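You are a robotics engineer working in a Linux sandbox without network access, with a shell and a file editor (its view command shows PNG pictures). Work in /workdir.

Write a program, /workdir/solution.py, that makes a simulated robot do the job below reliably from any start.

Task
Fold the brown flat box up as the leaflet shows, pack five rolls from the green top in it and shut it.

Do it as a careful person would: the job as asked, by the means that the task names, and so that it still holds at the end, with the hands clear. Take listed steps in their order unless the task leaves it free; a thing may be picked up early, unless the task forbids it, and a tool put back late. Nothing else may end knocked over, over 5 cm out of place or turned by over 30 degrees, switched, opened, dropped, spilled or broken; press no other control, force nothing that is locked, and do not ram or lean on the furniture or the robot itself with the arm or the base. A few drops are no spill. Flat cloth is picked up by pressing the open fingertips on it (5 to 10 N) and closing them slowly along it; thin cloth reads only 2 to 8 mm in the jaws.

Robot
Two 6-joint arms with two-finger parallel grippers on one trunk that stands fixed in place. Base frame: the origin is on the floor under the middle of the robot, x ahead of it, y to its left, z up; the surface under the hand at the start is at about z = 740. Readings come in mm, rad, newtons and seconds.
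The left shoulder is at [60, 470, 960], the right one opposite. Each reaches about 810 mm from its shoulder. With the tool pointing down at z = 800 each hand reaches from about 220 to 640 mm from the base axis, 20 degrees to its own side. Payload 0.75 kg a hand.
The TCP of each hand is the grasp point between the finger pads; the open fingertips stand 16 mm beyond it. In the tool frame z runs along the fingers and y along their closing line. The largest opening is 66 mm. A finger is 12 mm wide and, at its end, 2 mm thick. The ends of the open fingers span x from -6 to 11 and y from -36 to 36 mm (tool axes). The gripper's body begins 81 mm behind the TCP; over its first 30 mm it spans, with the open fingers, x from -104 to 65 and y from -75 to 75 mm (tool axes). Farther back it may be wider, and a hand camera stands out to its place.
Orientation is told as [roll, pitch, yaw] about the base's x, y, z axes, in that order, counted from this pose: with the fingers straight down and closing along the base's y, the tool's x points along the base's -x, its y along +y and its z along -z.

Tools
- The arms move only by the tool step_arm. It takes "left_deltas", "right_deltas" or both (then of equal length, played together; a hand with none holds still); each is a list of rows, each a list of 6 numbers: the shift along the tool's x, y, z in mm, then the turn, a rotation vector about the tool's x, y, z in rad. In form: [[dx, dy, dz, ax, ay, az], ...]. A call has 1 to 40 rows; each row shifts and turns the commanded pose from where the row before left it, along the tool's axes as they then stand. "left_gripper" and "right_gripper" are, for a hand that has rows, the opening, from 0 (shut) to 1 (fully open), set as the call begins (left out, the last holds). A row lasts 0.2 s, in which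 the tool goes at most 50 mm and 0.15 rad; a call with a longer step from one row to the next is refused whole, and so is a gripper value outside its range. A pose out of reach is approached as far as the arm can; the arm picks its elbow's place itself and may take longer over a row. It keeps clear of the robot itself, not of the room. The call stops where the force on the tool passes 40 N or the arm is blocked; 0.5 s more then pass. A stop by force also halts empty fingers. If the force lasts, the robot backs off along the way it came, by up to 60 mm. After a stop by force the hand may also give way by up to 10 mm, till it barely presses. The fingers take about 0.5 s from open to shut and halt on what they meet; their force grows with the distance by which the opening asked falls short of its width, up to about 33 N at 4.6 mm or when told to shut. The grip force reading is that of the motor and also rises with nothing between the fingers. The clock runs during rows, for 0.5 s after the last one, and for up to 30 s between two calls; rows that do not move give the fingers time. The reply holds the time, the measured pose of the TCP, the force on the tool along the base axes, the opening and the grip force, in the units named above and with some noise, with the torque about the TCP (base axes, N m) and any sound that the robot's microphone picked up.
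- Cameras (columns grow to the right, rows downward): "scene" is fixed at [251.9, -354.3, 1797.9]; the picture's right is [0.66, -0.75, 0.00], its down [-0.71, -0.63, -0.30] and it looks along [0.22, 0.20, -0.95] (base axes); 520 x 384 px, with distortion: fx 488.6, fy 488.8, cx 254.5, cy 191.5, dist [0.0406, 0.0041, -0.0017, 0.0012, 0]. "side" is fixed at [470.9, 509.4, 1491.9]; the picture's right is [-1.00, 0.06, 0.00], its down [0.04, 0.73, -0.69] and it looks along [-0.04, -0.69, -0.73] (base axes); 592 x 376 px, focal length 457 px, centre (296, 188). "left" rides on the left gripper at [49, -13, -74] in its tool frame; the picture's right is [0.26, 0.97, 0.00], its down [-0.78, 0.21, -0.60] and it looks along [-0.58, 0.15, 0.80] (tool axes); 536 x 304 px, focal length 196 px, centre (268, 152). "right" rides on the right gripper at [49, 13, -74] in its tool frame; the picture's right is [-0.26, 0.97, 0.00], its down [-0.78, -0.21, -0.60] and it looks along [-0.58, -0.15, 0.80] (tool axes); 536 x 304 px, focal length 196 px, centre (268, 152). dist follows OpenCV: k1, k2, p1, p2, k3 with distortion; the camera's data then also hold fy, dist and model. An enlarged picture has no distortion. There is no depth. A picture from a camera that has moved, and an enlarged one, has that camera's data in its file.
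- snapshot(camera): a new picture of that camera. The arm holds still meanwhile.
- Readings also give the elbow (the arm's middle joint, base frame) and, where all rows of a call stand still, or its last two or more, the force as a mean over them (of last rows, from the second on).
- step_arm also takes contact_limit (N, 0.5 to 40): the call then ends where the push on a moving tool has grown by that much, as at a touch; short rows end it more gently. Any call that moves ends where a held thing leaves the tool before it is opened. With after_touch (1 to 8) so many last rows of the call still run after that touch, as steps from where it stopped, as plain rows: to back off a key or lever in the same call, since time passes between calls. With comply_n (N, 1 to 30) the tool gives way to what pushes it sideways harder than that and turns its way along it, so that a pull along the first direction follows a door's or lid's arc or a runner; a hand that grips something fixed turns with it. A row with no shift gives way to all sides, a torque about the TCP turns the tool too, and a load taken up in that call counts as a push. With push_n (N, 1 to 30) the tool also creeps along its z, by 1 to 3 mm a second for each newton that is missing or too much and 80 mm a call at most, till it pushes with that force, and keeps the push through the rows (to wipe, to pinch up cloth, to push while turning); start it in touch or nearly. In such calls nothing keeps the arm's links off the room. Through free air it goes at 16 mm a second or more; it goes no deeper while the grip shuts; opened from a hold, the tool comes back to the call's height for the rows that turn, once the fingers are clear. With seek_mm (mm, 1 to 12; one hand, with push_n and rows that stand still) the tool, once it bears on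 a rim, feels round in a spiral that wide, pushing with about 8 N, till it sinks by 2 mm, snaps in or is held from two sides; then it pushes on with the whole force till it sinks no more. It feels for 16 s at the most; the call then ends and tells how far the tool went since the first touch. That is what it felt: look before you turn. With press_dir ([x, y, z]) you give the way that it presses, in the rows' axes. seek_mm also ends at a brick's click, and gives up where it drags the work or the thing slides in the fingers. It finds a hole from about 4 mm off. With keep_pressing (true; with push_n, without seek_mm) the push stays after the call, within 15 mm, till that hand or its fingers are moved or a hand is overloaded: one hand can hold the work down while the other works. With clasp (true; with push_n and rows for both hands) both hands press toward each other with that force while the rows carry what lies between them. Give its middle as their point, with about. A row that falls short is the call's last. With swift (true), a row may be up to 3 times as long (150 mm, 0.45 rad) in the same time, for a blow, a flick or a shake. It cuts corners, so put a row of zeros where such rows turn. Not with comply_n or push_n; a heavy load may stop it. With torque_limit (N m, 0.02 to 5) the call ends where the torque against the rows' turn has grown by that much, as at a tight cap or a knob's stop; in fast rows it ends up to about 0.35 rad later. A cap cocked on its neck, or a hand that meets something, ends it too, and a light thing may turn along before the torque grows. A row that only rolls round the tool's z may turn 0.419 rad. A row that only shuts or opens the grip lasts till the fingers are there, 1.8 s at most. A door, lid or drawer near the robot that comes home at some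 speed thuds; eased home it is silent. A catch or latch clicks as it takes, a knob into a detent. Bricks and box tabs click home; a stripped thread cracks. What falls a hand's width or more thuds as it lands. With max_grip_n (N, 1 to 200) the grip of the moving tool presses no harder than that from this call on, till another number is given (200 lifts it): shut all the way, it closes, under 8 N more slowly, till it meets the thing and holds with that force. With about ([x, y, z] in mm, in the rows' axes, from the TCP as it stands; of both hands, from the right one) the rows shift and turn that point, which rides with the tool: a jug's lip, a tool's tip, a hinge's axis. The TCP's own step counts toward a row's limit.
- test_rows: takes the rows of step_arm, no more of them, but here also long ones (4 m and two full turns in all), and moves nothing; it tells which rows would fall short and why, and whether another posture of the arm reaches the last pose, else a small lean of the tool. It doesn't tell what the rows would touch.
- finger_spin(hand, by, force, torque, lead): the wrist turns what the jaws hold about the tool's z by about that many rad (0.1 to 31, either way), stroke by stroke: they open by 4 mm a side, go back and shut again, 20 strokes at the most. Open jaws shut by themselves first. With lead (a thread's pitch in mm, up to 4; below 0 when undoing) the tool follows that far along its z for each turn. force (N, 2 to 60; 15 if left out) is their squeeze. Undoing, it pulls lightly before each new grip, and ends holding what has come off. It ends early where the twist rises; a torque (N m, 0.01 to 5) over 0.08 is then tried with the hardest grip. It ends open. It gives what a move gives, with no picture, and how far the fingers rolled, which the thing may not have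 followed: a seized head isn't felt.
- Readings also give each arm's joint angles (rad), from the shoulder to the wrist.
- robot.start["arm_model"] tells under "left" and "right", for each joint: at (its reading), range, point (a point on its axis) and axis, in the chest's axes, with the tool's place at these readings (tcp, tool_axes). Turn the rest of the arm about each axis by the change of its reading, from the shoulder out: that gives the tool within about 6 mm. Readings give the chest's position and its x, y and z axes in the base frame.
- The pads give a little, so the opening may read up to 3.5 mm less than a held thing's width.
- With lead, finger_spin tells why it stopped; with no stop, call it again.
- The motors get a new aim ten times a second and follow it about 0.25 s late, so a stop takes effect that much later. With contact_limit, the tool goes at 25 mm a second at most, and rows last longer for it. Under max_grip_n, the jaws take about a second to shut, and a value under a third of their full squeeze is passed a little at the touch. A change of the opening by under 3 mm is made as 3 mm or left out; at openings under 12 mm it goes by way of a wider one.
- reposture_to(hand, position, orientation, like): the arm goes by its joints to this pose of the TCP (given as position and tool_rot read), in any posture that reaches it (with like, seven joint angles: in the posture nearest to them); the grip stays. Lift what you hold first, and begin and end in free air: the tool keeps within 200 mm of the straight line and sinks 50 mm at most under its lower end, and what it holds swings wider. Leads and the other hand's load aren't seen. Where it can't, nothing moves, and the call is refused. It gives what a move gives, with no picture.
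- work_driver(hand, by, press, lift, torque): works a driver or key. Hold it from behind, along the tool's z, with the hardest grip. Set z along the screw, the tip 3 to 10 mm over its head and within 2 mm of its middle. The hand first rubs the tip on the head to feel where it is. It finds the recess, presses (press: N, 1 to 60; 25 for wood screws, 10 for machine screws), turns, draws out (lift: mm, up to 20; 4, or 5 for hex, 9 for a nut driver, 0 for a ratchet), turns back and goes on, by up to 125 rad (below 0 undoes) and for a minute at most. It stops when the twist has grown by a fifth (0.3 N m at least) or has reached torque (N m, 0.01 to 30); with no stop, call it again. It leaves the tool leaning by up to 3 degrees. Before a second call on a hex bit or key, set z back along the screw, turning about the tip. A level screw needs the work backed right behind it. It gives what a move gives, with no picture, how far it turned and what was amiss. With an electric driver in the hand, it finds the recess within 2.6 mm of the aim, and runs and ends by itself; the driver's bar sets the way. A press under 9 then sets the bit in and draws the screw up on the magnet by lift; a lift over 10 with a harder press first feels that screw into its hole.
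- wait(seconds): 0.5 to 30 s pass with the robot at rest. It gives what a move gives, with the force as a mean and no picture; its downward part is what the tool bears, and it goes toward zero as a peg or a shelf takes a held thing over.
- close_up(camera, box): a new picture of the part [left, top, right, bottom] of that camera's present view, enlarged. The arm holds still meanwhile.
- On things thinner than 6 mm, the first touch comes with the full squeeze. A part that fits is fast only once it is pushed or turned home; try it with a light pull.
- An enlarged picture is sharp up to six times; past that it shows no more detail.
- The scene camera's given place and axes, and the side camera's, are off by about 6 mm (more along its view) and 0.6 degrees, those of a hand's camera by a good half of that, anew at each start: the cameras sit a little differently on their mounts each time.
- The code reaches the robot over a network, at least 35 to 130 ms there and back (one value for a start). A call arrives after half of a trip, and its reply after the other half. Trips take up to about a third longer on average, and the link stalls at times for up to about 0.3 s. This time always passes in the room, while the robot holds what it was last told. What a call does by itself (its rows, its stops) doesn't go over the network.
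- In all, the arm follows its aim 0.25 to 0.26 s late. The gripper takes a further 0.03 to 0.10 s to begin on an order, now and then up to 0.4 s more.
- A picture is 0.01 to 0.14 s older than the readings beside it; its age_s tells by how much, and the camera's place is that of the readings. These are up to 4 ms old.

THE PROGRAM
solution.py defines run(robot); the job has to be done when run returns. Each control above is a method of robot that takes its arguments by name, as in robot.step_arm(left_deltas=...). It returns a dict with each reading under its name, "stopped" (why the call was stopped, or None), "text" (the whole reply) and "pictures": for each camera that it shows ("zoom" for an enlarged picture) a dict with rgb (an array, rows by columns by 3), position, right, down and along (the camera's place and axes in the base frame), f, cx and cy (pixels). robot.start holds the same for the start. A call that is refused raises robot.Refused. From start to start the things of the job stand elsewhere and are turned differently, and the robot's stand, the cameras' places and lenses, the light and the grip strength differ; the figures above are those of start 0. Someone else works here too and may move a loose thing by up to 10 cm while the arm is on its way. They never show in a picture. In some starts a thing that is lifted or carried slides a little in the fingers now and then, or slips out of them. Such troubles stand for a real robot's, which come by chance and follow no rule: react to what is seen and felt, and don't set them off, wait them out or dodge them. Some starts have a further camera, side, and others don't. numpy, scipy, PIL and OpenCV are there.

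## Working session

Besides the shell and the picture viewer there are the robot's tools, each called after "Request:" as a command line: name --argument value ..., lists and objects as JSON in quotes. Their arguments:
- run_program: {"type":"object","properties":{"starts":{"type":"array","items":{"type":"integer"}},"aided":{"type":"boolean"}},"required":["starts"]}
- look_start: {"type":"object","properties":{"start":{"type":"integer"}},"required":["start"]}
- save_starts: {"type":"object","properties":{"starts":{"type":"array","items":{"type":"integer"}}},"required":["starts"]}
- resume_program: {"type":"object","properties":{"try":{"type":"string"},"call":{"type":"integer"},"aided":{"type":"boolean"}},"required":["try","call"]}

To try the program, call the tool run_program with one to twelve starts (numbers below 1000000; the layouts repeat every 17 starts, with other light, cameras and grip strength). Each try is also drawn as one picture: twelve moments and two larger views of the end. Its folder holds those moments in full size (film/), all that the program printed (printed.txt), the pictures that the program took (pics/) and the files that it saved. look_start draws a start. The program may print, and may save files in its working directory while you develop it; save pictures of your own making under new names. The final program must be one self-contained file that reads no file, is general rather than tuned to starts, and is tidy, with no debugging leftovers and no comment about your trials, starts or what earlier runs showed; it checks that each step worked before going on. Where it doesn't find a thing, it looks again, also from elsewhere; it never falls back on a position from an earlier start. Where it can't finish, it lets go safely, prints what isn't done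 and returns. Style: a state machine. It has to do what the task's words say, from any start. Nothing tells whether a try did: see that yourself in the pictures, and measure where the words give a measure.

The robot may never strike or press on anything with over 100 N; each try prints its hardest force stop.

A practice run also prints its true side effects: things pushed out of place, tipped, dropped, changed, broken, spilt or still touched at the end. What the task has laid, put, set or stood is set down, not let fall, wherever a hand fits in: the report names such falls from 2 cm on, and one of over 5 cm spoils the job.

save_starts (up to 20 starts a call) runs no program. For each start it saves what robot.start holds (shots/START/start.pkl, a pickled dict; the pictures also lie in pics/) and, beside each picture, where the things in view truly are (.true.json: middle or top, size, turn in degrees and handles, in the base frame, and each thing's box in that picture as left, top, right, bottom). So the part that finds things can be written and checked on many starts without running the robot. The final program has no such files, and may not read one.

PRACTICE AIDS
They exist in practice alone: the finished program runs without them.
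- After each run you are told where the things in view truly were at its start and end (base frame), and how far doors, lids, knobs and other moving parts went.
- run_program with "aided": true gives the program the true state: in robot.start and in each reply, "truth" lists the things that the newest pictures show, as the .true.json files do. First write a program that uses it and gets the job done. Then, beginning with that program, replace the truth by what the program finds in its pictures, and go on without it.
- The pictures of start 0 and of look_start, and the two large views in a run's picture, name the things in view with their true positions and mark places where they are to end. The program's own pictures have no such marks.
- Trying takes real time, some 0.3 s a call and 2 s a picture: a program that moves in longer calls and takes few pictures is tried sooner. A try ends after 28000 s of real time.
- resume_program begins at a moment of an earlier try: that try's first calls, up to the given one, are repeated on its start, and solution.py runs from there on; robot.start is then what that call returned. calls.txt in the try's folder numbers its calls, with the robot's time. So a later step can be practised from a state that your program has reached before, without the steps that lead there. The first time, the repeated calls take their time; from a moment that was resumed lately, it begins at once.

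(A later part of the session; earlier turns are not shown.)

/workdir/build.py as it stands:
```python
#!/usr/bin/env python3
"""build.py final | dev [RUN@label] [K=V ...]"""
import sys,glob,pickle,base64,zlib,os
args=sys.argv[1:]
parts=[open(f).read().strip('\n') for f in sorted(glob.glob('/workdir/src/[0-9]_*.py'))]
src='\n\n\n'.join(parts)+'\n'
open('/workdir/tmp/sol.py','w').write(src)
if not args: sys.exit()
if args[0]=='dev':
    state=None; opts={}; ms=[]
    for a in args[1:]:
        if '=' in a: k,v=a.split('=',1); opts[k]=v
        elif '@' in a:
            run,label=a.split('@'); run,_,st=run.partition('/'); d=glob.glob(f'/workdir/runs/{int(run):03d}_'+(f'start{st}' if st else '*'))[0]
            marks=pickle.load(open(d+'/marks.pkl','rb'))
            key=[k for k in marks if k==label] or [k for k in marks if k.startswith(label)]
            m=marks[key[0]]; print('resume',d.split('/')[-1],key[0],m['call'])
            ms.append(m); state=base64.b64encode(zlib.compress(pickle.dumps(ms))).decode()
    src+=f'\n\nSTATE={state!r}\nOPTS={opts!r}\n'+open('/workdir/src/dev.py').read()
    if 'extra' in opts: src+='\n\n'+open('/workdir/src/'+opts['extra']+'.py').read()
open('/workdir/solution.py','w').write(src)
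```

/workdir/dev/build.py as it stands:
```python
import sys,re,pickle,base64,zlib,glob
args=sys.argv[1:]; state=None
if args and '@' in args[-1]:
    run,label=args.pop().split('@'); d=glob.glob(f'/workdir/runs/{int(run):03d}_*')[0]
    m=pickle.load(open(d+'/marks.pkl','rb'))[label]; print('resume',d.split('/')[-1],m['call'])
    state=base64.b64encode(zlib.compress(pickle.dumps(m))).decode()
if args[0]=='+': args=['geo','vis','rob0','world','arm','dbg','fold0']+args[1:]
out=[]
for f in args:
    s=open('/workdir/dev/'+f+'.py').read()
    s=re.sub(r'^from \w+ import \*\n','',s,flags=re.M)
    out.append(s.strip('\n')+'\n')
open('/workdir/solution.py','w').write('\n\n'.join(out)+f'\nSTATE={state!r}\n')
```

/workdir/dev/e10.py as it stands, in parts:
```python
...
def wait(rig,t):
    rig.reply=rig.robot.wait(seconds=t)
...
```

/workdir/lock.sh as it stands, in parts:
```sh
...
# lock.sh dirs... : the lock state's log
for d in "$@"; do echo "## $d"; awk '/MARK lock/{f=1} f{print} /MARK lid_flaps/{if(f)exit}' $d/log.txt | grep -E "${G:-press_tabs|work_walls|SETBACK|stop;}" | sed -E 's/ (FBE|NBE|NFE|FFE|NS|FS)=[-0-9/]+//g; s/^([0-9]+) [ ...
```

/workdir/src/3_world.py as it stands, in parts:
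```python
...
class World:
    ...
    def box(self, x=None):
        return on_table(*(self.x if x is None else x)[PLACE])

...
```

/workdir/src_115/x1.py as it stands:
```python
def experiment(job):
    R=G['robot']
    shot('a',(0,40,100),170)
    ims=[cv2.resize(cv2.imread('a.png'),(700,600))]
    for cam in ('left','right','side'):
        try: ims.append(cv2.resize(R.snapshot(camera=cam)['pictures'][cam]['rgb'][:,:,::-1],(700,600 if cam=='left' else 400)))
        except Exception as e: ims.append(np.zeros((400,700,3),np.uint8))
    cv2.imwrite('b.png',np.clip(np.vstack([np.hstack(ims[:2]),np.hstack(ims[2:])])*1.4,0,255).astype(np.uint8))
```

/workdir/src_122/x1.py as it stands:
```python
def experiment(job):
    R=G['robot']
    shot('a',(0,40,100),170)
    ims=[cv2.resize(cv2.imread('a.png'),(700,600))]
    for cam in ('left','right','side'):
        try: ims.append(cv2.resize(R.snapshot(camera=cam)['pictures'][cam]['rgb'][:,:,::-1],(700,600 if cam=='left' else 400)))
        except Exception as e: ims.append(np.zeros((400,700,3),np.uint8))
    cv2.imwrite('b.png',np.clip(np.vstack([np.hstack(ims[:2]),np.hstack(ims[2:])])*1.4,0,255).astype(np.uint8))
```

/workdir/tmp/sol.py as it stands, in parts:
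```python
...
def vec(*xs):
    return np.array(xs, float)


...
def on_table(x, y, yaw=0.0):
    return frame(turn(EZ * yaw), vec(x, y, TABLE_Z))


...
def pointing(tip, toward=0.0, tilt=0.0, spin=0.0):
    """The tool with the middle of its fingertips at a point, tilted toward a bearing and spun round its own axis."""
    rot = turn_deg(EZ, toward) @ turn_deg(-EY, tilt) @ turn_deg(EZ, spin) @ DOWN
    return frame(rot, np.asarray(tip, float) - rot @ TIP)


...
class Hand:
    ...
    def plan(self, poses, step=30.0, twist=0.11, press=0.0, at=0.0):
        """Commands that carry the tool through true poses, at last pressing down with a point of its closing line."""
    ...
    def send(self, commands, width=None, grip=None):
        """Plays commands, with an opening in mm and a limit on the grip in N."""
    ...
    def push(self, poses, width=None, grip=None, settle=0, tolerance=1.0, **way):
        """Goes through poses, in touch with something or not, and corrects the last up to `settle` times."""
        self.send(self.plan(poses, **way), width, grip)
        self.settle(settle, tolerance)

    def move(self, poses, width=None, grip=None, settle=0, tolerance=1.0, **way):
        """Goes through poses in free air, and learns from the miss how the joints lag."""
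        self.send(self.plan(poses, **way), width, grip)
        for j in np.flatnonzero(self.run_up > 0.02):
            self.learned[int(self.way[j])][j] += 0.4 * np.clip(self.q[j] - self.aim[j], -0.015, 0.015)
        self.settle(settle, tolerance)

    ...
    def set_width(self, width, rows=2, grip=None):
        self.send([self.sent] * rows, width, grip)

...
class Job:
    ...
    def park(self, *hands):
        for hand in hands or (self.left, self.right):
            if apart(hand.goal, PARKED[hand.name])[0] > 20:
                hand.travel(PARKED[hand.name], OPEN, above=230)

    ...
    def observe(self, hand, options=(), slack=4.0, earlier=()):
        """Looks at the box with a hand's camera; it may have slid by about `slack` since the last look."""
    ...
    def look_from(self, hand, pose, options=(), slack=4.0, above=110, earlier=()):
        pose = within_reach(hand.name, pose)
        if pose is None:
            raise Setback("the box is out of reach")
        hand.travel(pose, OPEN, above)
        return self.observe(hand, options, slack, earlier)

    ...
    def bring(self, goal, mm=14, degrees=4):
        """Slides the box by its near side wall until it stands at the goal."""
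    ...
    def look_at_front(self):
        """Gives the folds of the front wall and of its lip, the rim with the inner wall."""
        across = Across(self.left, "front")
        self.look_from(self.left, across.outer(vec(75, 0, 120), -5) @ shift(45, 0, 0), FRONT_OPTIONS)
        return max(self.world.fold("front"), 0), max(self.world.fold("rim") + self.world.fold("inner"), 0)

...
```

View /workdir/tmp/m.png

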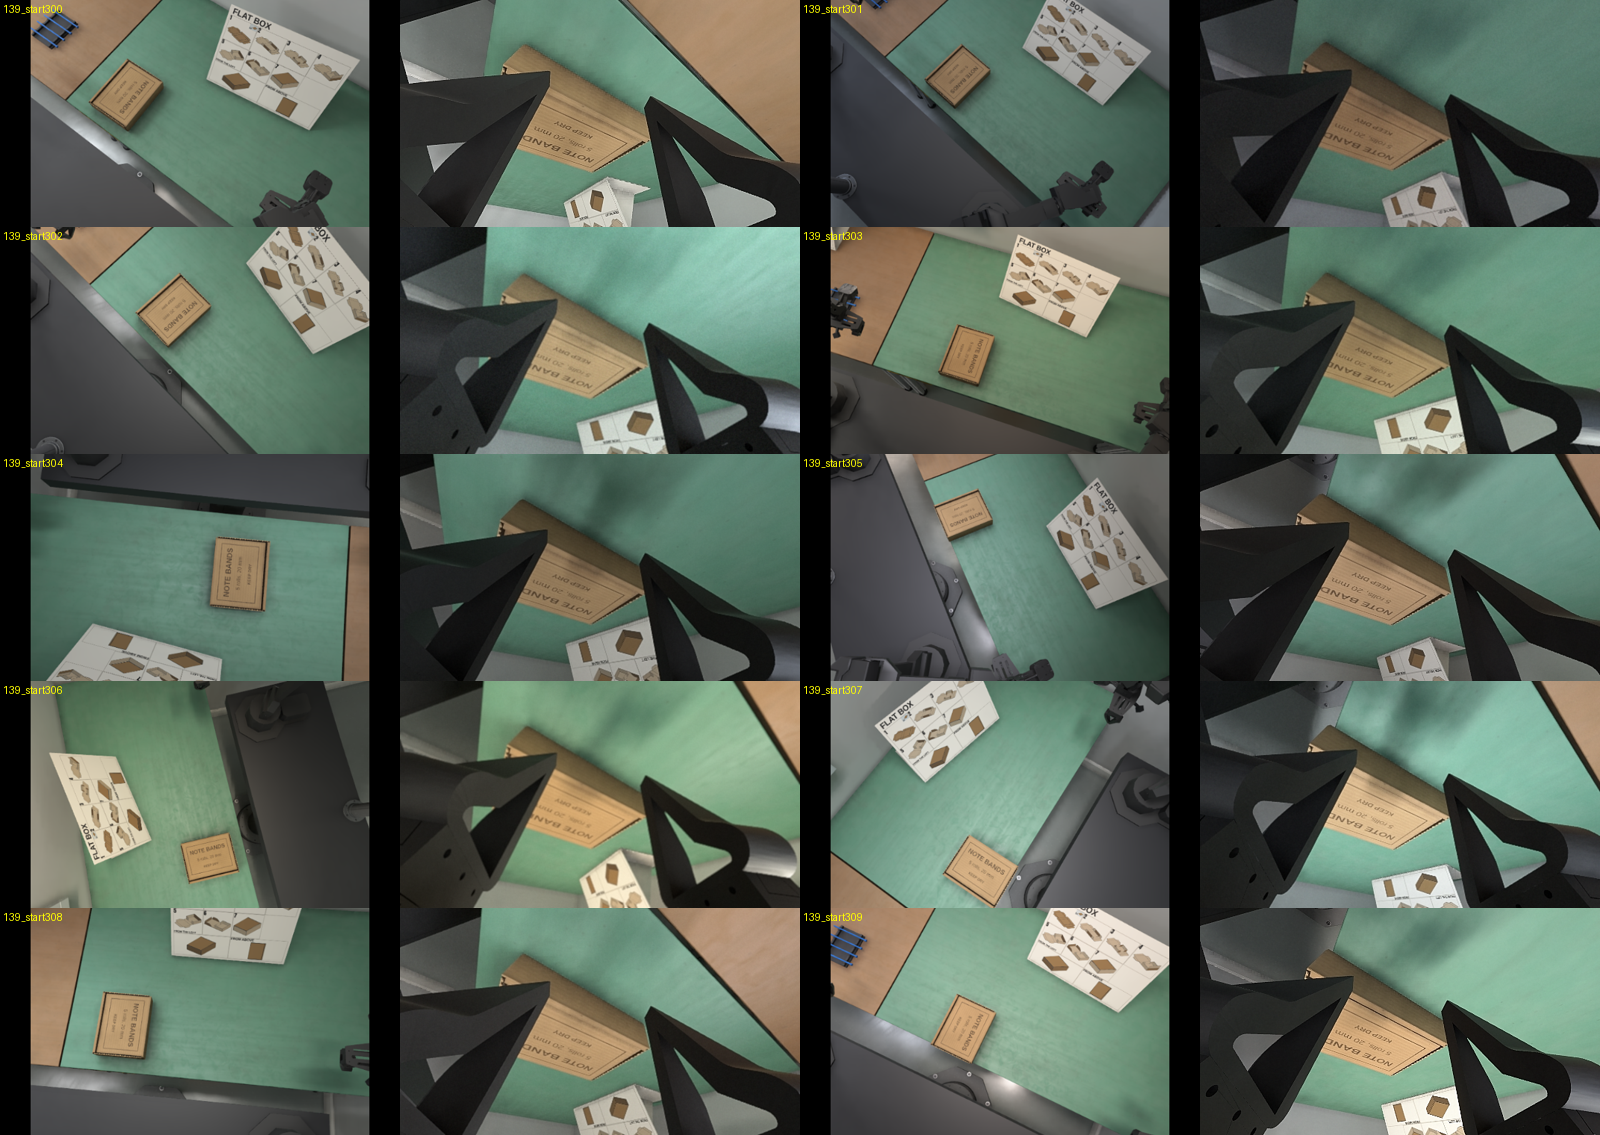

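```bash
cd /workdir; cat seg.sh; cp solution.py solution_139.py; ./seg.sh 138 255 lip_over lid_flaps "FBE|NBE|NFE|FFE|NS|FS" 170
```

```text
#!/bin/bash
# seg.sh RUN START from-call to-call [drop-keys-regex]
awk -v a=$3 -v b=$4 '{n=$1+0} n>=a&&n<=b || (/^!!!|^===/ && last>=a && last<=b) {print} n>0{last=n}' /workdir/runs/$(printf %03d $((10#$1)))_start$2/log.txt | sed -E "s/ (${5:-FBE|NBE})=[-0-9/]+//g; s/^([0-9]+) [0-9]+s /\1 /; s/\[stopped: stopped in row [0-9]+ \([a-z]+ hand\): the (held thing|force)[^]]*\]/[\1]/; s/:[0-9]{4} / /" | cut -c1-${6:-165}
```

```bash
cd /workdir; for s in 255 256 257 258; do echo == $s; grep -E "MARK" runs/138_start$s/log.txt | awk '{printf "%s ",$3}'; echo; awk '/MARK lid_flaps/{f=1} f' runs/138_start$s/log.txt | grep -oE "^[0-9]+ [0-9]+s|inner=[0-9]+|rim=[0-9]+" | paste - - - | awk 'NR%50==1'; done
```

```text
== 255
survey.0 clear.16 near_side.82 far_side.194 lip.291 back_ears.370 front_ears.415 front_wall.451 lip_over.460 lock.503 lid_flaps.518 to_rolls.745 back_wall.756 pack.774 shut.856 check.891 
519 821s	inner=100	rim=79
680 1054s	681 1056s	682 1057s
rim=80	783 1225s	inner=99
inner=99	rim=80	844 1302s
897 1390s	inner=99	rim=80
== 256
survey.0 clear.16 near_side.106 far_side.185 lip.288 back_ears.349 front_ears.395 front_wall.433 lip_over.442 lock.480 lid_flaps.499 to_rolls.745 back_wall.756 pack.774 shut.853 check.887 
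500 768s	inner=101	rim=78
658 991s	659 992s	660 993s
775 1180s	inner=105	rim=74
rim=74	836 1259s	inner=105
891 1346s	inner=106	rim=73
== 257
survey.0 clear.16 near_side.88 far_side.179 lip.280 back_ears.336 front_ears.380 front_wall.418 lip_over.427 lock.471 lid_flaps.485 to_rolls.694 back_wall.714 pack.732 shut.811 check.844 
486 790s	inner=97	rim=82
645 1024s	647 1029s	649 1031s
inner=97	rim=82	rim=73
rim=82	793 1254s	inner=97
846 1337s	inner=98	rim=81
== 258
survey.0 clear.16 clear.42 near_side.72 far_side.140 lip.264 back_ears.336 front_ears.381 front_wall.417 lip_over.426 lock.465 lid_flaps.480 lid_flaps.703 to_rolls.703 back_wall.713 pack.731 shut.812 check.847 
481 763s	inner=99	rim=80
643 996s	644 997s	645 998s
743 1153s	inner=99	rim=80
rim=80	803 1224s	inner=99
inner=98	rim=81	857 1308s
```

```bash
cd /workdir; ./seg.sh 138 255 460 520 "FBE|NBE|NFE|FFE|NS|FS" 170; ./seg.sh 138 256 446 501 "FBE|NBE|NFE|FFE|NS|FS" 170
```

```text
460 SEE left look_at_front ok clash 0.02 0.6s box 393 -80 -1.0 err [-3.5 -0.3  0. ] front=41/43 rim=20/22 inner=7/1
=== MARK lip_over.460 real 406
461 roll_lip_over L16 tip -33,228,45 miss 2,3,2 w4 g0 F-3,0,4 | front=43 inner=1 rim=22 box 397 -80 -1 
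462 unpin R6 tip -1,-64,99 miss -0,1,1 w46 g0 F0,1,-8 | front=42 inner=1 rim=22 box 396 -80 -1 
463 hold_side R8 tip -115,-25,76 miss 1,-0,1 w49 g0 F3,1,3 | front=42 inner=1 rim=22 box 396 -80 -1 
464 hold_side R3 tip -115,-25,31 miss 0,0,1 w49 g0 F2,2,5 | front=42 inner=1 rim=22 box 396 -80 -1 
465 hold_side R3 tip -105,-25,31 miss -0,0,1 w2 g33 F-7,-6,5 | front=42 inner=1 rim=22 box 400 -80 -1 
466 hold_side R3 tip -104,-25,30 miss 1,0,1 w2 g33 F-4,-3,15 | front=42 inner=1 rim=22 box 400 -80 -1 
467 roll_lip_over L2 tip -32,212,19 miss 3,5,-1 w4 g0 F-6,7,6 | front=42 inner=1 rim=22 box 400 -80 -1 
468 roll_lip_over L1 tip -34,209,18 miss 1,1,-2 w4 g0 F-7,6,6 | front=42 inner=1 rim=22 box 401 -80 -1 
469 roll_lip_over L13 tip -34,154,48 miss 1,3,-3 w4 g0 F-0,4,-7 | front=42 inner=1 rim=22 box 401 -79 -1 
470 fold_to L23 tip -34,82,78 miss 1,4,-4 w4 g0 F-8,11,3 | front=84 inner=2 rim=25 box 401 -79 -1 
471 fold_to L1 tip -37,78,82 miss -2,-0,0 w4 g0 F1,1,-5 | front=86 inner=2 rim=26 box 401 -79 -1 
472 fold_to L8 tip -34,77,60 miss 1,1,2 w50 g0 F-9,14,7 | front=90 inner=10 rim=49 box 401 -79 -1 
473 fold_to L1 tip -34,77,59 miss 1,0,1 w50 g0 F-8,13,8 | front=90 inner=10 rim=52 box 401 -79 -1 
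474 fold_to L3 tip -34,73,52 miss 1,1,4 w49 g0 F-10,17,10 | front=90 inner=12 rim=65 box 401 -79 -1 
475 fold_to L1 tip -34,73,51 miss 1,0,3 w49 g0 F-10,18,12 | front=90 inner=14 rim=67 box 401 -79 -1 
476 let_side_go R1 tip -103,-26,30 miss 2,-1,0 w2 g32 F8,8,-10 | front=90 inner=13 rim=67 box 401 -82 -1 
477 let_side_go R1 tip -105,-26,30 miss 0,-1,0 w30 g0 F6,6,-7 | front=90 inner=13 rim=67 box 401 -82 -1 
478 let_side_go R2 tip -107,-24,82 miss -0,1,2 w30 g0 F0,1,-7 | front=90 inner=13 rim=68 box 401 -82 -1 
479 hold_side R8 tip 112,-24,67 miss -3,1,-8 w48 g0 F-13,-8,1 | front=90 inner=12 rim=68 box 401 -82 -1 
480 hold_side R3 tip 114,-24,28 miss -1,1,-2 w48 g0 F2,0,4 | front=90 inner=12 rim=68 box 401 -82 -1 
481 hold_side R1 tip 115,-25,28 miss -1,0,-2 w48 g0 F10,7,-8 | front=90 inner=12 rim=68 box 401 -82 -1 
482 hold_side R3 tip 108,-28,30 miss 3,-3,-0 w2 g33 F16,7,-2 | front=90 inner=11 rim=70 box 401 -85 -2 
483 let_side_go R1 tip 107,-28,28 miss 2,-3,-2 w2 g33 F-11,-8,3 | front=90 inner=11 rim=71 box 401 -84 -1 
484 let_side_go R1 tip 107,-27,29 miss 1,-2,-1 w30 g0 F-13,-8,3 | front=90 inner=11 rim=71 box 401 -84 -1 
485 let_side_go R3 tip 107,-25,81 miss 0,0,1 w30 g0 F-1,0,-8 | front=90 inner=11 rim=71 box 401 -84 -1 
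486 SEE right roll_lip_over ok clash 0.01 0.6s box 395 -85 -1.6 err [-5.8 -0.6 -0.6] rim=39/71 inner=60/11
487 lead L6 tip -53,69,48 miss 4,3,0 w38 g1 F-2,9,8 | front=89 inner=19 rim=76 box 387 -82 0 
488 lead L3 tip -56,69,38 miss 1,3,0 w35 g1 F-6,12,9 | front=90 inner=18 rim=97 box 384 -81 0 
489 lead L3 tip -56,68,33 miss 1,1,2 w33 g2 F-5,12,9 | front=90 inner=31 rim=98 box 384 -80 0 
490 lead L3 tip -59,72,23 miss -2,2,-4 w28 g1 F-2,0,2 | front=89 inner=52 rim=97 box 383 -80 0 [held thing]
492 lead L2 tip -63,74,15 miss -6,5,-11 w28 g3 F-5,13,6 | front=89 inner=58 rim=97 box 381 -77 0 
493 lead L2 tip -63,74,16 miss -6,1,-7 w23 g10 F-6,15,3 | front=89 inner=64 rim=96 box 382 -79 0 
494 lead L2 tip -61,75,20 miss -4,-4,-1 w22 g29 F-6,14,6 | front=89 inner=68 rim=94 box 382 -79 -1 UP 743 1 
495 squeeze L1 tip -64,77,18 miss -7,-1,-5 w28 g1 F1,-4,-3 | front=89 inner=62 rim=93 box 380 -74 -1 
496 squeeze L1 tip -64,77,19 miss -7,-1,-5 w28 g2 F7,-16,-6 | front=89 inner=62 rim=93 box 380 -75 -1 
497 squeeze L3 tip -62,77,21 miss -5,-1,-2 w17 g26 F4,-10,-2 | front=89 inner=89 rim=79 box 381 -80 -2 UP 743 1 
498 lead L4 tip -60,70,13 miss -3,1,-5 w29 g2 F-7,18,6 | front=89 inner=73 rim=86 box 381 -83 -3 
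499 lead L3 tip -59,73,13 miss -2,-1,-3 w31 g6 F-7,19,4 | front=90 inner=80 rim=84 box 381 -84 -3 
500 lead L3 tip -57,71,24 miss -0,-10,12 w10 g30 F7,-20,1 | front=90 inner=109 rim=72 box 382 -91 -3 UP 747 4 
501 squeeze L5 tip -63,79,16 miss -6,1,-8 w16 g0 F8,-16,-5 | front=90 inner=109 rim=70 box 382 -84 -4 
502 squeeze L1 tip -61,81,20 miss -4,3,-4 w16 g0 F-0,-1,-6 | front=90 inner=109 rim=70 box 382 -84 -4 
503 squeeze L3 tip -60,80,21 miss -3,2,-2 w8 g33 F3,-7,-0 | front=90 inner=110 rim=70 box 384 -82 -2 
=== MARK lock.503 real 446
504 press_tabs_home R8 tip 91,68,115 miss 3,1,14 w66 g0 F-16,-12,0 | front=90 inner=110 rim=70 box 385 -82 -2 UP 743 0 
505 SEE right press_tabs_home ok clash 0.01 0.1s box 380 -82 -1.9 err [-5.5 -0.2  0.1] rim=65/70
506 press_tabs_home R8 tip 92,82,73 miss 4,3,9 w0 g25 F1,-1,4 | front=90 inner=110 rim=70 box 385 -82 -2 UP 744 0 
507 press_tabs_home R1 tip 89,81,66 miss 1,1,2 w0 g25 F-2,-3,3 | front=90 inner=110 rim=70 box 385 -82 -2 UP 744 0 
508 press_tabs_home R1 tip 89,82,65 miss 1,2,2 w0 g25 F-14,-12,3 | front=90 inner=110 rim=70 box 386 -82 -2 UP 745 0 
509 press_tabs_home R1 tip 88,79,62 miss -0,-0,-2 w0 g25 F5,4,4 | front=90 inner=110 rim=70 box 386 -82 -2 UP 745 0 
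510 press_tabs_home R8 tip 91,78,59 miss 3,-2,2 w0 g25 F-2,-2,10 | front=90 inner=110 rim=70 box 385 -82 -2 UP 745 2 
511 press_tabs_home R7 tip 91,76,58 miss 3,-3,2 w0 g26 F7,13,20 | front=90 inner=110 rim=70 box 385 -82 -2 UP 745 2 
512 work_walls L4 tip -44,78,20 miss -3,0,-4 w9 g33 F-1,12,10 | front=90 inner=101 rim=80 box 385 -82 -2 [heard: click, click]
513 press_tabs_home R7 tip 91,52,124 miss 3,1,13 w0 g25 F14,13,-4 | front=90 inner=100 rim=80 box 384 -82 -2 
514 press_tabs_home R2 tip 91,23,125 miss 3,2,9 w0 g25 F15,12,-3 | front=90 inner=100 rim=80 box 384 -82 -2 
515 let_front_go L2 tip -48,80,12 miss -7,2,-11 w34 g0 F-1,3,2 | front=90 inner=100 rim=79 box 384 -82 -2 
516 let_front_go L3 tip -49,76,79 miss -8,-1,-9 w34 g0 F-2,4,-6 | front=90 inner=100 rim=79 box 384 -82 -2 
517 look_at_front L8 tip -49,122,121 miss -4,-2,-3 w66 g0 F10,-14,-1 | front=90 inner=100 rim=79 box 384 -82 -2 
518 SEE left look_at_front ok clash 0.01 0.6s box 379 -81 -2.2 err [-5.3  1.3 -0.2] front=90/90 rim=82/79 inner=98/100
=== MARK lid_flaps.518 real 460
519 park L16 tip -104,502,242 miss -3,-5,-2 w66 g0 F10,-3,2 | front=90 inner=100 rim=79 box 384 -82 -2 
520 bring R26 tip -106,-0,84 miss 1,-0,3 w40 g0 F1,1,5 | front=90 inner=100 rim=79 box 384 -82 -2 
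446 hold_side R3 tip -114,-24,31 miss 2,1,1 w49 g0 F2,2,4 | front=42 inner=19 rim=12 box 404 -80 -1 
447 hold_side R1 tip -115,-24,29 miss 1,1,-1 w49 g0 F0,1,4 | front=42 inner=19 rim=12 box 404 -80 -1 
448 hold_side R3 tip -102,-22,30 miss 3,3,0 w2 g23 F-8,-7,3 | front=42 inner=19 rim=12 box 409 -78 -2 
449 hold_side R3 tip -101,-22,30 miss 3,3,1 w2 g23 F-3,1,9 | front=42 inner=19 rim=12 box 409 -78 -2 
450 roll_lip_over L2 tip -31,210,22 miss 4,3,2 w4 g0 F-7,7,6 | front=42 inner=19 rim=12 box 409 -78 -2 
451 roll_lip_over L1 tip -32,210,18 miss 3,2,-2 w4 g0 F2,-1,3 | front=42 inner=19 rim=12 box 409 -78 -2 
452 roll_lip_over L13 tip -35,150,53 miss 0,1,-0 w4 g0 F-0,1,-8 | front=42 inner=19 rim=12 box 410 -78 -2 
453 fold_to L22 tip -33,81,77 miss 2,4,-4 w3 g0 F-9,11,3 | front=87 inner=19 rim=13 box 410 -79 -2 
454 fold_to L1 tip -35,76,81 miss -0,-0,0 w3 g0 F4,-2,-5 | front=88 inner=20 rim=13 box 410 -79 -2 
455 fold_to L8 tip -35,77,62 miss 0,1,3 w50 g0 F-10,14,8 | front=90 inner=39 rim=27 box 410 -79 -2 
456 fold_to L1 tip -35,76,59 miss 0,-1,1 w50 g0 F-10,14,10 | front=91 inner=40 rim=30 box 410 -79 -2 
457 fold_to L3 tip -31,72,57 miss 4,-1,9 w50 g0 F-13,20,15 | front=91 inner=41 rim=34 box 412 -82 -3 
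458 fold_to L1 tip -31,72,56 miss 4,-1,8 w50 g0 F-8,18,19 | front=91 inner=42 rim=35 box 412 -82 -3 
459 let_side_go R1 tip -100,-25,30 miss 6,-0,0 w2 g24 F11,7,-8 | front=92 inner=42 rim=36 box 412 -83 -3 
460 let_side_go R1 tip -104,-24,30 miss 1,1,-0 w30 g0 F7,6,-7 | front=91 inner=42 rim=37 box 412 -84 -3 
461 let_side_go R2 tip -106,-22,80 miss 1,3,0 w30 g0 F-1,-0,-8 | front=91 inner=42 rim=38 box 412 -84 -3 
462 hold_side R8 tip 117,-25,73 miss 1,-0,-2 w48 g0 F-15,-8,1 | front=91 inner=42 rim=40 box 412 -84 -3 
463 hold_side R3 tip 117,-26,31 miss 2,-1,1 w48 g0 F1,0,4 | front=91 inner=42 rim=40 box 412 -84 -3 
464 hold_side R1 tip 116,-24,31 miss 1,1,1 w48 g0 F16,9,-6 | front=91 inner=42 rim=41 box 412 -84 -3 
465 hold_side R3 tip 110,-26,34 miss 6,-1,4 w2 g22 F18,8,-2 | front=91 inner=44 rim=46 box 410 -84 -3 
466 let_side_go R1 tip 109,-25,33 miss 4,-0,3 w2 g23 F-11,-8,4 | front=91 inner=45 rim=47 box 409 -84 -3 
467 let_side_go R1 tip 109,-25,32 miss 3,0,2 w30 g0 F-11,-7,4 | front=91 inner=45 rim=47 box 409 -84 -3 
468 let_side_go R3 tip 109,-23,84 miss 3,2,4 w30 g0 F-2,0,-7 | front=91 inner=45 rim=47 box 409 -84 -3 
469 SEE right roll_lip_over ok clash 0.01 0.3s box 403 -89 -3.1 err [-5.6 -5.  -0.1] rim=51/47 inner=60/45
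470 lead L5 tip -49,69,50 miss 8,3,2 w38 g2 F-2,9,9 | front=91 inner=52 rim=45 box 402 -80 -2 
471 lead L3 tip -49,67,49 miss 8,1,11 w36 g0 F-8,16,18 | front=91 inner=60 rim=42 box 401 -81 -2 
472 lead L3 tip -53,68,38 miss 4,1,7 w34 g2 F2,-3,2 | front=90 inner=93 rim=34 box 401 -81 -2 [held thing]
474 lead L1 tip -55,68,33 miss 2,1,2 w33 g3 F7,-9,14 | front=88 inner=99 rim=37 box 401 -82 -2 
475 lead L3 tip -59,70,26 miss -2,1,-1 w29 g5 F1,4,15 | front=89 inner=106 rim=42 box 399 -80 -2 
476 lead L2 tip -62,74,17 miss -5,2,-6 w22 g7 F-2,10,13 | front=89 inner=112 rim=50 box 399 -80 -2 
477 lead L2 tip -66,79,11 miss -9,1,-10 w8 g20 F-4,11,10 | front=90 inner=122 rim=58 box 396 -79 -1 
478 squeeze L1 tip -66,79,12 miss -9,1,-12 w15 g3 F-1,5,-2 | front=90 inner=121 rim=52 box 396 -77 -2 
479 squeeze L1 tip -64,79,17 miss -7,1,-7 w15 g3 F1,-1,-7 | front=90 inner=120 rim=52 box 398 -78 -2 UP 745 2 
480 squeeze L3 tip -63,79,19 miss -6,0,-5 w8 g24 F-1,2,-1 | front=90 inner=121 rim=58 box 397 -82 -3 UP 749 1 
=== MARK lock.480 real 408
481 press_tabs_home R8 tip 88,66,105 miss 0,-1,4 w66 g0 F-15,-13,-0 | front=90 inner=121 rim=59 box 398 -82 -3 UP 750 1 
482 SEE right press_tabs_home ok clash 0.05 0.1s box 395 -87 -3.2 err [-2.8 -5.4 -0.2] rim=64/59 inner=110/121
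483 press_tabs_home R7 tip 89,80,67 miss 1,0,3 w0 g18 F-13,-14,4 | front=90 inner=120 rim=59 box 400 -81 -2 UP 750 1 
484 press_tabs_home R1 tip 90,81,66 miss 2,2,3 w0 g18 F2,2,6 | front=90 inner=120 rim=60 box 401 -81 -1 UP 750 2 
485 press_tabs_home R1 tip 90,80,64 miss 2,1,0 w0 g17 F-4,-5,4 | front=90 inner=120 rim=60 box 400 -81 -1 UP 749 3 
486 press_tabs_home R1 tip 89,80,63 miss 1,1,-0 w0 g18 F4,3,4 | front=90 inner=120 rim=60 box 399 -82 -1 UP 749 3 
487 press_tabs_home R8 tip 90,81,60 miss 2,1,4 w0 g18 F5,7,14 | front=90 inner=119 rim=60 box 400 -81 -1 UP 749 4 
488 press_tabs_home R7 tip 90,79,60 miss 2,-0,4 w0 g18 F7,13,21 | front=90 inner=119 rim=61 box 399 -82 -2 UP 749 4 
489 work_walls L4 tip -55,82,10 miss -6,3,-13 w9 g24 F-4,12,3 | front=90 inner=114 rim=65 box 396 -78 -4 
490 work_walls L4 tip -56,83,10 miss -7,3,-14 w13 g23 F-6,20,4 | front=90 inner=109 rim=71 box 396 -79 -4 
491 work_walls L2 tip -56,83,10 miss -7,2,-14 w20 g0 F1,2,1 | front=90 inner=102 rim=77 box 396 -79 -3 
492 work_walls L3 tip -57,79,15 miss -8,2,-8 w20 g0 F8,-17,-7 | front=90 inner=100 rim=79 box 396 -79 -3 [heard: click, click]
493 work_walls L3 tip -57,79,15 miss -8,2,-8 w8 g23 F9,-18,-2 | front=90 inner=100 rim=80 box 397 -80 -3 
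494 press_tabs_home R7 tip 84,55,118 miss -0,2,7 w0 g18 F14,15,-3 | front=90 inner=100 rim=80 box 397 -80 -3 
495 press_tabs_home R2 tip 89,21,119 miss 1,1,4 w0 g18 F14,12,-3 | front=90 inner=100 rim=80 box 397 -80 -3 
496 let_front_go L2 tip -57,79,16 miss -8,2,-7 w34 g0 F3,-6,-6 | front=90 inner=101 rim=78 box 397 -80 -3 
497 let_front_go L3 tip -56,76,81 miss -7,-1,-7 w34 g0 F-1,2,-7 | front=90 inner=101 rim=78 box 397 -80 -3 
498 look_at_front L8 tip -52,122,120 miss -7,-2,-4 w66 g0 F12,-15,-2 | front=90 inner=101 rim=78 box 397 -80 -3 
499 SEE left look_at_front ok clash 0.01 0.6s box 392 -86 -3.2 err [-4.7 -5.6 -0.2] front=89/90 rim=82/78 inner=98/101
=== MARK lid_flaps.499 real 425
500 park L16 tip -130,508,241 miss -7,-1,-3 w66 g0 F12,-2,2 | front=90 inner=101 rim=78 box 397 -80 -3 
501 bring R26 tip -106,0,81 miss 1,0,-0 w40 g0 F1,2,4 | front=90 inner=101 rim=78 box 397 -80 -3 
```

```bash
cd /workdir; cat src/x1.py; cat > src/x2.py <<'E'
def experiment(job):
    hand=job.left
    def pose(z): return job.world.box() @ pointing(vec(0, 76, z), 0, 0, 90)
    job.look_from(hand, pose(100))
    hand.move([pose(64)], 50, step=12, settle=2)
    hand.send(hand.plan([pose(57)], 2, 0.1) + hand.plan([pose(55.5)], 0.3, 0.1, 12))
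    hand.push([pose(55)], step=0.15, press=20)
    hand.push([hand.goal]*10, press=20)
    hand.send(hand.plan([pose(60)], 2, 0.1) + hand.plan([pose(110)], 25, 0.1))
    job.look_at_front()
    job.park(hand)
    job.bring(on_table(418,-130),8,3)
    for i in range(3):
        job.robot.wait(seconds=30); job.right.set_width(60); job.observe(job.right)
E
./build.py dev 138/255@lid_flaps 138/256@lid_flaps truth=0 extra=x2
```

```text
def experiment(job):
    R=G['robot']
    job.press_tabs_home()
    def zoom(name):
        h=job.right
        v=h.look()
        B=job.world.box(); tip=apply(job.left.pose,TIP)
        pts=[tip+B[:3,:3]@vec(a,-5,b) for a in (-35,35) for b in (-25,15)]
        at=v.project(pts)
        part=np.clip([*at.min(0),*at.max(0)],0,[*v.size]*2)
        p=R.close_up(camera='right',box=[int(x) for x in part])['pictures']['zoom']
        cv2.imwrite(name+'.png',p['rgb'][:,:,::-1])
    job.right.move([job.world.box() @ pointing(vec(0,-40,100),90,40,180)],OPEN)
    zoom('a')
    job.right.move([job.world.box() @ pointing(vec(60,0,100),130,40,180)],OPEN)
    zoom('b')
    job.left.move([up(60) @ job.left.goal])
    job.right.move([job.world.box() @ pointing(vec(40,-40,170),110,40,180)],OPEN)
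    zoom('c')
    p=R.snapshot(camera='left')['pictures']['left']; cv2.imwrite('d.png',p['rgb'][:,:,::-1])
resume 138_start255 lid_flaps.518 518
resume 138_start256 lid_flaps.499 499
```

Request:
resume_program --try "138_start255" --call 518 --aided true

```text
start 255: the program ran to its end; ended at 829 s after 9 calls; force stops 1, the hardest at 40 N; side effects: band box roll is still touched; picture: runs/140_start255/film.png
truly, at the start (base frame, mm): brown flat box middle [449.0, -232.0, 741.0], turned -158.0 degrees; roll middle [477.0, 123.0, 750.0], turned 84.0 degrees; brown flat box inside top [450.0, -234.0, 743.0], turned -158.0 degrees; roll middle [327.0, 9.0, 750.0], turned -101.0 degrees; roll middle [566.0, 121.0, 750.0], turned 94.0 degrees; roll middle [440.0, 27.0, 750.0], turned 35.0 degrees; roll middle [355.0, 140.0, 750.0], turned -27.0 degrees; brown flat box right side middle [325.0, -282.0, 741.0], turned to 0.0 degrees (shut 90.0, open 0.0); brown flat box right front ear middle [285.0, -182.0, 741.0], turned to -0.0 degrees (shut 90.0, open 0.0); brown flat box front wall middle [409.0, -132.0, 741.0], turned to -0.0 degrees (shut 90.0, open 0.0); brown flat box inner wall middle [387.0, -77.0, 741.0], turned to -0.0 degrees (shut 90.0, open 0.0); brown flat box wall top middle [398.0, -104.0, 741.0], turned to -0.0 degrees (shut 90.0, open 0.0); brown flat box right back ear middle [365.0, -381.0, 741.0], turned to 0.0 degrees (shut 90.0, open 0.0); brown flat box back wall middle [489.0, -333.0, 741.0], turned to -0.0 degrees (shut 90.0, open 0.0); brown flat box left front ear middle [532.0, -83.0, 741.0], turned to -0.0 degrees (shut 90.0, open 0.0); brown flat box left side middle [573.0, -183.0, 741.0], turned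 to 0.0 degrees (shut 90.0, open 0.0)
truly, at the end (base frame, mm): brown flat box middle [385.0, -82.0, 742.0], turned 177.0 degrees; roll middle [288.0, 212.0, 750.0], turned -27.0 degrees; brown flat box inside top [385.0, -84.0, 743.0], turned 177.0 degrees; roll middle [356.0, 210.0, 750.0], turned 82.0 degrees; roll middle [421.0, 211.0, 750.0], turned 92.0 degrees; roll middle [487.0, 211.0, 750.0], turned 52.0 degrees; roll middle [551.0, 209.0, 750.0], turned -69.0 degrees; brown flat box wall top middle [388.0, -4.0, 795.0], turned to 89.4 degrees (shut 90.0, open 0.0); brown flat box front wall middle [388.0, -1.0, 768.0], turned to 89.9 degrees (shut 90.0, open 0.0); brown flat box inner wall middle [388.0, -8.0, 768.0], turned to 89.8 degrees (shut 90.0, open 0.0); brown flat box right front ear middle [311.0, 0.0, 768.0], turned to 89.6 degrees (shut 90.0, open 0.0); brown flat box left front ear middle [466.0, -7.0, 768.0], turned to 89.6 degrees (shut 90.0, open 0.0); brown flat box left side middle [492.0, -87.0, 768.0], turned to 89.2 degrees (shut 90.0, open 0.0); brown flat box right side middle [278.0, -77.0, 768.0], turned to 89.2 degrees (shut 90.0, open 0.0); brown flat box left back ear middle [459.0, -164.0, 768.0], turned to 88.4 degrees (shut 90.0, open 0.0); brown flat box right back ear middle [304.0, -157.0, 768.0], turned to 88.7 degrees (shut 90.0, open 0.0)
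truly, parts that move: brown flat box right side turns from 90 (shut) to 0 (open) degrees: 0 at the start, 0 to 143.6 on the way, 89.2 at the end; brown flat box right front ear turns from 90 (shut) to 0 (open) degrees: -0 at the start, -19.7 to 168 on the way, 89.6 at the end; brown flat box front wall turns from 90 (shut) to 0 (open) degrees: -0 at the start, -0.3 to 91 on the way, 89.9 at the end; brown flat box inner wall turns from 90 (shut) to 0 (open) degrees: -0 at the start, -1.6 to 110 on the way, 89.8 at the end; brown flat box wall top turns from 90 (shut) to 0 (open) degrees: -0 at the start, -0.1 to 98.5 on the way, 89.4 at the end; brown flat box right back ear turns from 90 (shut) to 0 (open) degrees: 0 at the start, -19.7 to 169.4 on the way, 88.7 at the end; brown flat box back wall turns from 90 (shut) to 0 (open) degrees: -0 at the start, -0.1 to 1.9 on the way, 0 at the end; brown flat box left front ear turns from 90 (shut) to 0 (open) degrees: -0 at the start, -15.1 to 169.7 on the way, 89.6 at the end
```

Request:
resume_program --try "138_start256" --call 499 --aided true

```text
start 256: the program ran to its end; ended at 775 s after 9 calls; force stops 1, the hardest at 40 N; side effects: band box roll is still touched; picture: runs/141_start256/film.png
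truly, at the start (base frame, mm): brown flat box middle [531.0, -317.0, 741.0], turned 179.0 degrees; roll middle [351.0, 13.0, 750.0], turned -102.0 degrees; brown flat box inside top [531.0, -319.0, 743.0], turned 179.0 degrees; roll middle [556.0, 134.0, 750.0], turned 54.0 degrees; roll middle [578.0, -17.0, 750.0], turned 122.0 degrees; roll middle [490.0, -44.0, 750.0], turned -22.0 degrees; roll middle [433.0, 121.0, 750.0], turned -58.0 degrees; brown flat box right side middle [398.0, -314.0, 741.0], turned to 0.0 degrees (shut 90.0, open 0.0); brown flat box right front ear middle [401.0, -207.0, 741.0], turned to -0.0 degrees (shut 90.0, open 0.0); brown flat box right back ear middle [396.0, -422.0, 741.0], turned to 0.0 degrees (shut 90.0, open 0.0); brown flat box front wall middle [534.0, -209.0, 741.0], turned to -0.0 degrees (shut 90.0, open 0.0); brown flat box wall top middle [534.0, -179.0, 741.0], turned to -0.0 degrees (shut 90.0, open 0.0); brown flat box inner wall middle [535.0, -150.0, 741.0], turned to -0.0 degrees (shut 90.0, open 0.0); brown flat box back wall middle [529.0, -425.0, 741.0], turned to -0.0 degrees (shut 90.0, open 0.0); brown flat box right lid wing middle [405.0, -529.0, 741.0], turned to 0.0 degrees (shut 90.0, open 0.0)
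truly, at the end (base frame, mm): brown flat box middle [399.0, -81.0, 742.0], turned 177.0 degrees; roll middle [329.0, 211.0, 750.0], turned 44.0 degrees; brown flat box inside top [399.0, -82.0, 743.0], turned 177.0 degrees; roll middle [390.0, 215.0, 750.0], turned -54.0 degrees; roll middle [458.0, 215.0, 750.0], turned -78.0 degrees; roll middle [523.0, 214.0, 750.0], turned 162.0 degrees; roll middle [585.0, 215.0, 750.0], turned 2.0 degrees; brown flat box wall top middle [403.0, -2.0, 795.0], turned to 82.4 degrees (shut 90.0, open 0.0); brown flat box inner wall middle [403.0, -6.0, 769.0], turned to 96.7 degrees (shut 90.0, open 0.0); brown flat box front wall middle [403.0, 1.0, 768.0], turned to 89.5 degrees (shut 90.0, open 0.0); brown flat box left front ear middle [481.0, -6.0, 769.0], turned to 89.6 degrees (shut 90.0, open 0.0); brown flat box right front ear middle [326.0, 2.0, 769.0], turned to 89.6 degrees (shut 90.0, open 0.0); brown flat box left side middle [506.0, -86.0, 768.0], turned to 88.9 degrees (shut 90.0, open 0.0); brown flat box left back ear middle [472.0, -163.0, 769.0], turned to 89.9 degrees (shut 90.0, open 0.0); brown flat box right side middle [292.0, -75.0, 768.0], turned to 88.9 degrees (shut 90.0, open 0.0); brown flat box right back ear middle [317.0, -156.0, 769.0], turned to 86.9 degrees (shut 90.0, open 0.0)
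truly, parts that move: brown flat box right side turns from 90 (shut) to 0 (open) degrees: 0 at the start, 0 to 138.9 on the way, 88.9 at the end; brown flat box right front ear turns from 90 (shut) to 0 (open) degrees: -0 at the start, -9.1 to 169.3 on the way, 89.6 at the end; brown flat box right back ear turns from 90 (shut) to 0 (open) degrees: 0 at the start, -9.1 to 167.1 on the way, 86.9 at the end; brown flat box front wall turns from 90 (shut) to 0 (open) degrees: -0 at the start, -1.4 to 91.5 on the way, 89.5 at the end; brown flat box wall top turns from 90 (shut) to 0 (open) degrees: -0 at the start, -0 to 82.5 on the way, 82.4 at the end; brown flat box inner wall turns from 90 (shut) to 0 (open) degrees: -0 at the start, -0 to 121.7 on the way, 96.7 at the end; brown flat box back wall turns from 90 (shut) to 0 (open) degrees: -0 at the start, -0.1 to 0.2 on the way, -0 at the end; brown flat box right lid wing turns from 90 (shut) to 0 (open) degrees: 0 at the start, 0 to 0.1 on the way, 0.1 at the end
```

```bash
cd /workdir; for d in $(ls -d runs/14[0-9]_*); do echo $d; sed -E "s/ (FBE|NBE|NFE|FFE|NS|FS)=[-0-9/]+//g" $d/log.txt | cut -c1-150; done
```

```text
runs/140_start255
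start keys ['stopped', 'text', 't', 'left_position', 'left_tool_rot']
519 821s experiment:2241 L19 tip -6,76,90 miss -6,-0,-10 w66 g0 F-15,22,-1 | front=90 inner=100 rim=79 box 384 -82 -2 
520 SEE left experiment:2241 ok clash 0.02 0.1s box 380 -80 -2.0 err [-4.4  1.7  0. ]
521 823s experiment:2242 L4 tip -4,75,57 miss -4,-1,-7 w50 g0 F7,-11,11 | front=90 inner=100 rim=79 box 384 -82 -2 
522 823s experiment:2242 L1 tip -3,76,60 miss -3,-0,-4 w50 g0 F15,-22,-3 | front=90 inner=100 rim=80 box 385 -82 -2 
523 824s experiment:2242 L1 tip -1,77,63 miss -1,1,-1 w50 g0 F-4,4,-6 | front=90 inner=100 rim=80 box 385 -82 -2 
524 827s experiment:2243 L9 tip -0,76,56 miss -0,0,0 w50 g0 F11,-16,24 | front=90 inner=92 rim=87 box 385 -82 -3 
   stop; stopped in row 4 (left hand): the force on the tool passed its limit at 40 N (the readings are from after the stop); the commanded pose is no
525 828s experiment:2244 L4 tip -0,76,56 miss -0,0,1 w50 g0 F-4,5,1 | front=90 inner=90 rim=89 box 385 -82 -3 [stopped: stopped in row 4 (left hand): 
recent call last):
  File "solution.py", line 2230, in run
    if 'experiment' in globals(): experiment(job)
                                  ~~~~~~~~~~^^^^^
  File "solution.py", line 2244, in experiment
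    hand.push([pose(55)], step=0.15, press=20)
    ~~~~~~~~~^^^^^^^^^^^^^^^^^^^^^^^^^^^^^^^^^
  File "solution.py", line 931, in push
    self.send(self.plan(poses, **way), width, grip)
    ~~~~~~~~~^^^^^^^^^^^^^^^^^^^^^^^^^^^^^^^^^^^^^^
  File "solution.py", line 910, in send
    raise Setback(reply["stopped"])
<run_path>.Setback: stopped in row 4 (left hand): the force on the tool passed its limit at 40 N (the readings are from after the stop); the commanded

SHOT end front=90 inner=90 rim=89 box 385 -82 -3 [[288.0, 212.0, 750.0, 0.0], [356.0, 210.0, 750.0, 0.0], [421.0, 211.0, 750.0, 0.0], [487.0, 211.0, 7
END real 8 offsets [-0.4  0.1 -0.1  0.7  2.   0.1] [ 0.9 -0.1  0.4 -1.8  0.9 -0.5]
runs/141_start256
start keys ['stopped', 'text', 't', 'left_position', 'left_tool_rot']
500 768s experiment:2241 L20 tip -6,75,90 miss -6,-1,-10 w66 g0 F-17,23,-2 | front=90 inner=101 rim=78 box 397 -80 -3 
501 SEE left experiment:2241 ok clash 0.03 0.1s box 393 -85 -3.1 err [-3.6 -4.8 -0.1] 
502 769s experiment:2242 L4 tip -5,76,58 miss -5,0,-6 w49 g0 F8,-12,10 | front=90 inner=101 rim=78 box 397 -80 -3 
503 770s experiment:2242 L1 tip -3,76,58 miss -3,0,-6 w50 g0 F-16,20,1 | front=90 inner=101 rim=78 box 398 -80 -3 
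504 771s experiment:2242 L1 tip -0,77,61 miss -0,1,-3 w50 g0 F6,-7,-5 | front=90 inner=101 rim=78 box 399 -80 -3 
505 773s experiment:2243 L9 tip 1,76,57 miss 1,0,2 w49 g0 F-1,0,23 | front=90 inner=100 rim=79 box 399 -80 -3 
   stop; stopped in row 4 (left hand): the force on the tool passed its limit at 40 N (the readings are from after the stop); the commanded pose is no
506 774s experiment:2244 L4 tip 1,77,57 miss 1,1,2 w50 g0 F-12,17,-0 | front=90 inner=97 rim=82 box 399 -80 -3 [stopped: stopped in row 4 (left hand):
recent call last):
  File "solution.py", line 2230, in run
    if 'experiment' in globals(): experiment(job)
                                  ~~~~~~~~~~^^^^^
  File "solution.py", line 2244, in experiment
    hand.push([pose(55)], step=0.15, press=20)
    ~~~~~~~~~^^^^^^^^^^^^^^^^^^^^^^^^^^^^^^^^^
  File "solution.py", line 931, in push
    self.send(self.plan(poses, **way), width, grip)
    ~~~~~~~~~^^^^^^^^^^^^^^^^^^^^^^^^^^^^^^^^^^^^^^
  File "solution.py", line 910, in send
    raise Setback(reply["stopped"])
<run_path>.Setback: stopped in row 4 (left hand): the force on the tool passed its limit at 40 N (the readings are from after the stop); the commanded

SHOT end front=90 inner=97 rim=82 box 399 -81 -3 [[329.0, 211.0, 750.0, 0.0], [390.0, 215.0, 750.0, 0.0], [458.0, 215.0, 750.0, 0.0], [523.0, 214.0, 7
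END real 7 offsets [ 0.2  0.2 -0.3  1.2  0.2 -0.9] [ 0.5 -0.3  0.9 -3.   1.1 -1.5]
```

```bash
cd /workdir; cat > src/x2.py <<'E'
def experiment(job):
    hand=job.left
    def pose(z): return job.world.box() @ pointing(vec(0, 76, z), 0, 0, 90)
    job.look_from(hand, pose(110))
    hand.move([pose(72)], 50, step=12, settle=3)
    hand.send(hand.plan([pose(57)], 3, 0.1) + hand.plan([pose(55.5)], 0.3, 0.1, 12))
    hand.push([hand.goal]*10, press=12)
    hand.send(hand.plan([pose(60)], 2, 0.1) + hand.plan([pose(110)], 25, 0.1))
    job.look_at_front()
    job.park(hand)
    job.bring(on_table(418,-130),8,3)
    for i in range(3):
        job.robot.wait(seconds=30); job.observe(job.right); job.right.set_width(40)
    job.bring(on_table(398,-80),8,3)
E
./build.py dev 138/255@lid_flaps 138/256@lid_flaps truth=0 extra=x2
```

```text
resume 138_start255 lid_flaps.518 518
resume 138_start256 lid_flaps.499 499
```

Request:
resume_program --try "138_start255" --call 518 --aided true

```text
start 255: the program ran to its end; ended at 959 s after 39 calls; force stops 0; side effects: none; picture: runs/142_start255/film.png
truly, at the start (base frame, mm): brown flat box middle [449.0, -232.0, 741.0], turned -158.0 degrees; roll middle [477.0, 123.0, 750.0], turned 84.0 degrees; brown flat box inside top [450.0, -234.0, 743.0], turned -158.0 degrees; roll middle [327.0, 9.0, 750.0], turned -101.0 degrees; roll middle [566.0, 121.0, 750.0], turned 94.0 degrees; roll middle [440.0, 27.0, 750.0], turned 35.0 degrees; roll middle [355.0, 140.0, 750.0], turned -27.0 degrees; brown flat box right side middle [325.0, -282.0, 741.0], turned to 0.0 degrees (shut 90.0, open 0.0); brown flat box right front ear middle [285.0, -182.0, 741.0], turned to -0.0 degrees (shut 90.0,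 open 0.0); brown flat box front wall middle [409.0, -132.0, 741.0], turned to -0.0 degrees (shut 90.0, open 0.0); brown flat box inner wall middle [387.0, -77.0, 741.0], turned to -0.0 degrees (shut 90.0, open 0.0); brown flat box wall top middle [398.0, -104.0, 741.0], turned to -0.0 degrees (shut 90.0, open 0.0); brown flat box right back ear middle [365.0, -381.0, 741.0], turned to 0.0 degrees (shut 90.0, open 0.0); brown flat box back wall middle [489.0, -333.0, 741.0], turned to -0.0 degrees (shut 90.0, open 0.0); brown flat box left front ear middle [532.0, -83.0, 741.0], turned to -0.0 degrees (shut 90.0, open 0.0); brown flat box left side middle [573.0, -183.0, 741.0], turned to 0.0 degrees (shut 90.0, open 0.0)
truly, at the end (base frame, mm): brown flat box middle [407.0, -77.0, 741.0], turned 179.0 degrees; roll middle [288.0, 212.0, 750.0], turned -27.0 degrees; brown flat box inside top [407.0, -78.0, 743.0], turned 179.0 degrees; roll middle [356.0, 210.0, 750.0], turned 82.0 degrees; roll middle [421.0, 211.0, 750.0], turned 92.0 degrees; roll middle [487.0, 211.0, 750.0], turned 52.0 degrees; roll middle [551.0, 209.0, 750.0], turned -69.0 degrees; brown flat box right side middle [300.0, -75.0, 768.0], turned to 89.2 degrees (shut 90.0, open 0.0); brown flat box right front ear middle [331.0, 3.0, 768.0], turned to 89.6 degrees (shut 90.0, open 0.0); brown flat box right back ear middle [328.0, -154.0, 768.0], turned to 88.7 degrees (shut 90.0, open 0.0); brown flat box wall top middle [408.0, 2.0, 795.0], turned to 88.4 degrees (shut 90.0, open 0.0); brown flat box inner wall middle [408.0, -2.0, 769.0], turned to 90.8 degrees (shut 90.0, open 0.0); brown flat box front wall middle [408.0, 5.0, 768.0], turned to 89.5 degrees (shut 90.0, open 0.0);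 brown flat box back wall middle [406.0, -185.0, 741.0], turned to 0.0 degrees (shut 90.0, open 0.0); brown flat box left back ear middle [484.0, -157.0, 768.0], turned to 88.4 degrees (shut 90.0, open 0.0); brown flat box left side middle [514.0, -78.0, 768.0], turned to 89.2 degrees (shut 90.0, open 0.0)
truly, parts that move: brown flat box right side turns from 90 (shut) to 0 (open) degrees: 0 at the start, 0 to 89.2 on the way, 89.2 at the end; brown flat box right front ear turns from 90 (shut) to 0 (open) degrees: -0 at the start, -0 to 89.6 on the way, 89.6 at the end; brown flat box front wall turns from 90 (shut) to 0 (open) degrees: -0 at the start, -0 to 90.4 on the way, 89.5 at the end; brown flat box inner wall turns from 90 (shut) to 0 (open) degrees: -0 at the start, -0 to 99.8 on the way, 90.8 at the end; brown flat box wall top turns from 90 (shut) to 0 (open) degrees: -0 at the start, -0 to 88.6 on the way, 88.4 at the end; brown flat box right back ear turns from 90 (shut) to 0 (open) degrees: 0 at the start, 0 to 88.7 on the way, 88.7 at the end; brown flat box back wall turns from 90 (shut) to 0 (open) degrees: -0 at the start, -0 to 0.2 on the way, 0 at the end; brown flat box left front ear turns from 90 (shut) to 0 (open) degrees: -0 at the start, -0 to 89.9 on the way, 89.6 at the end
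```

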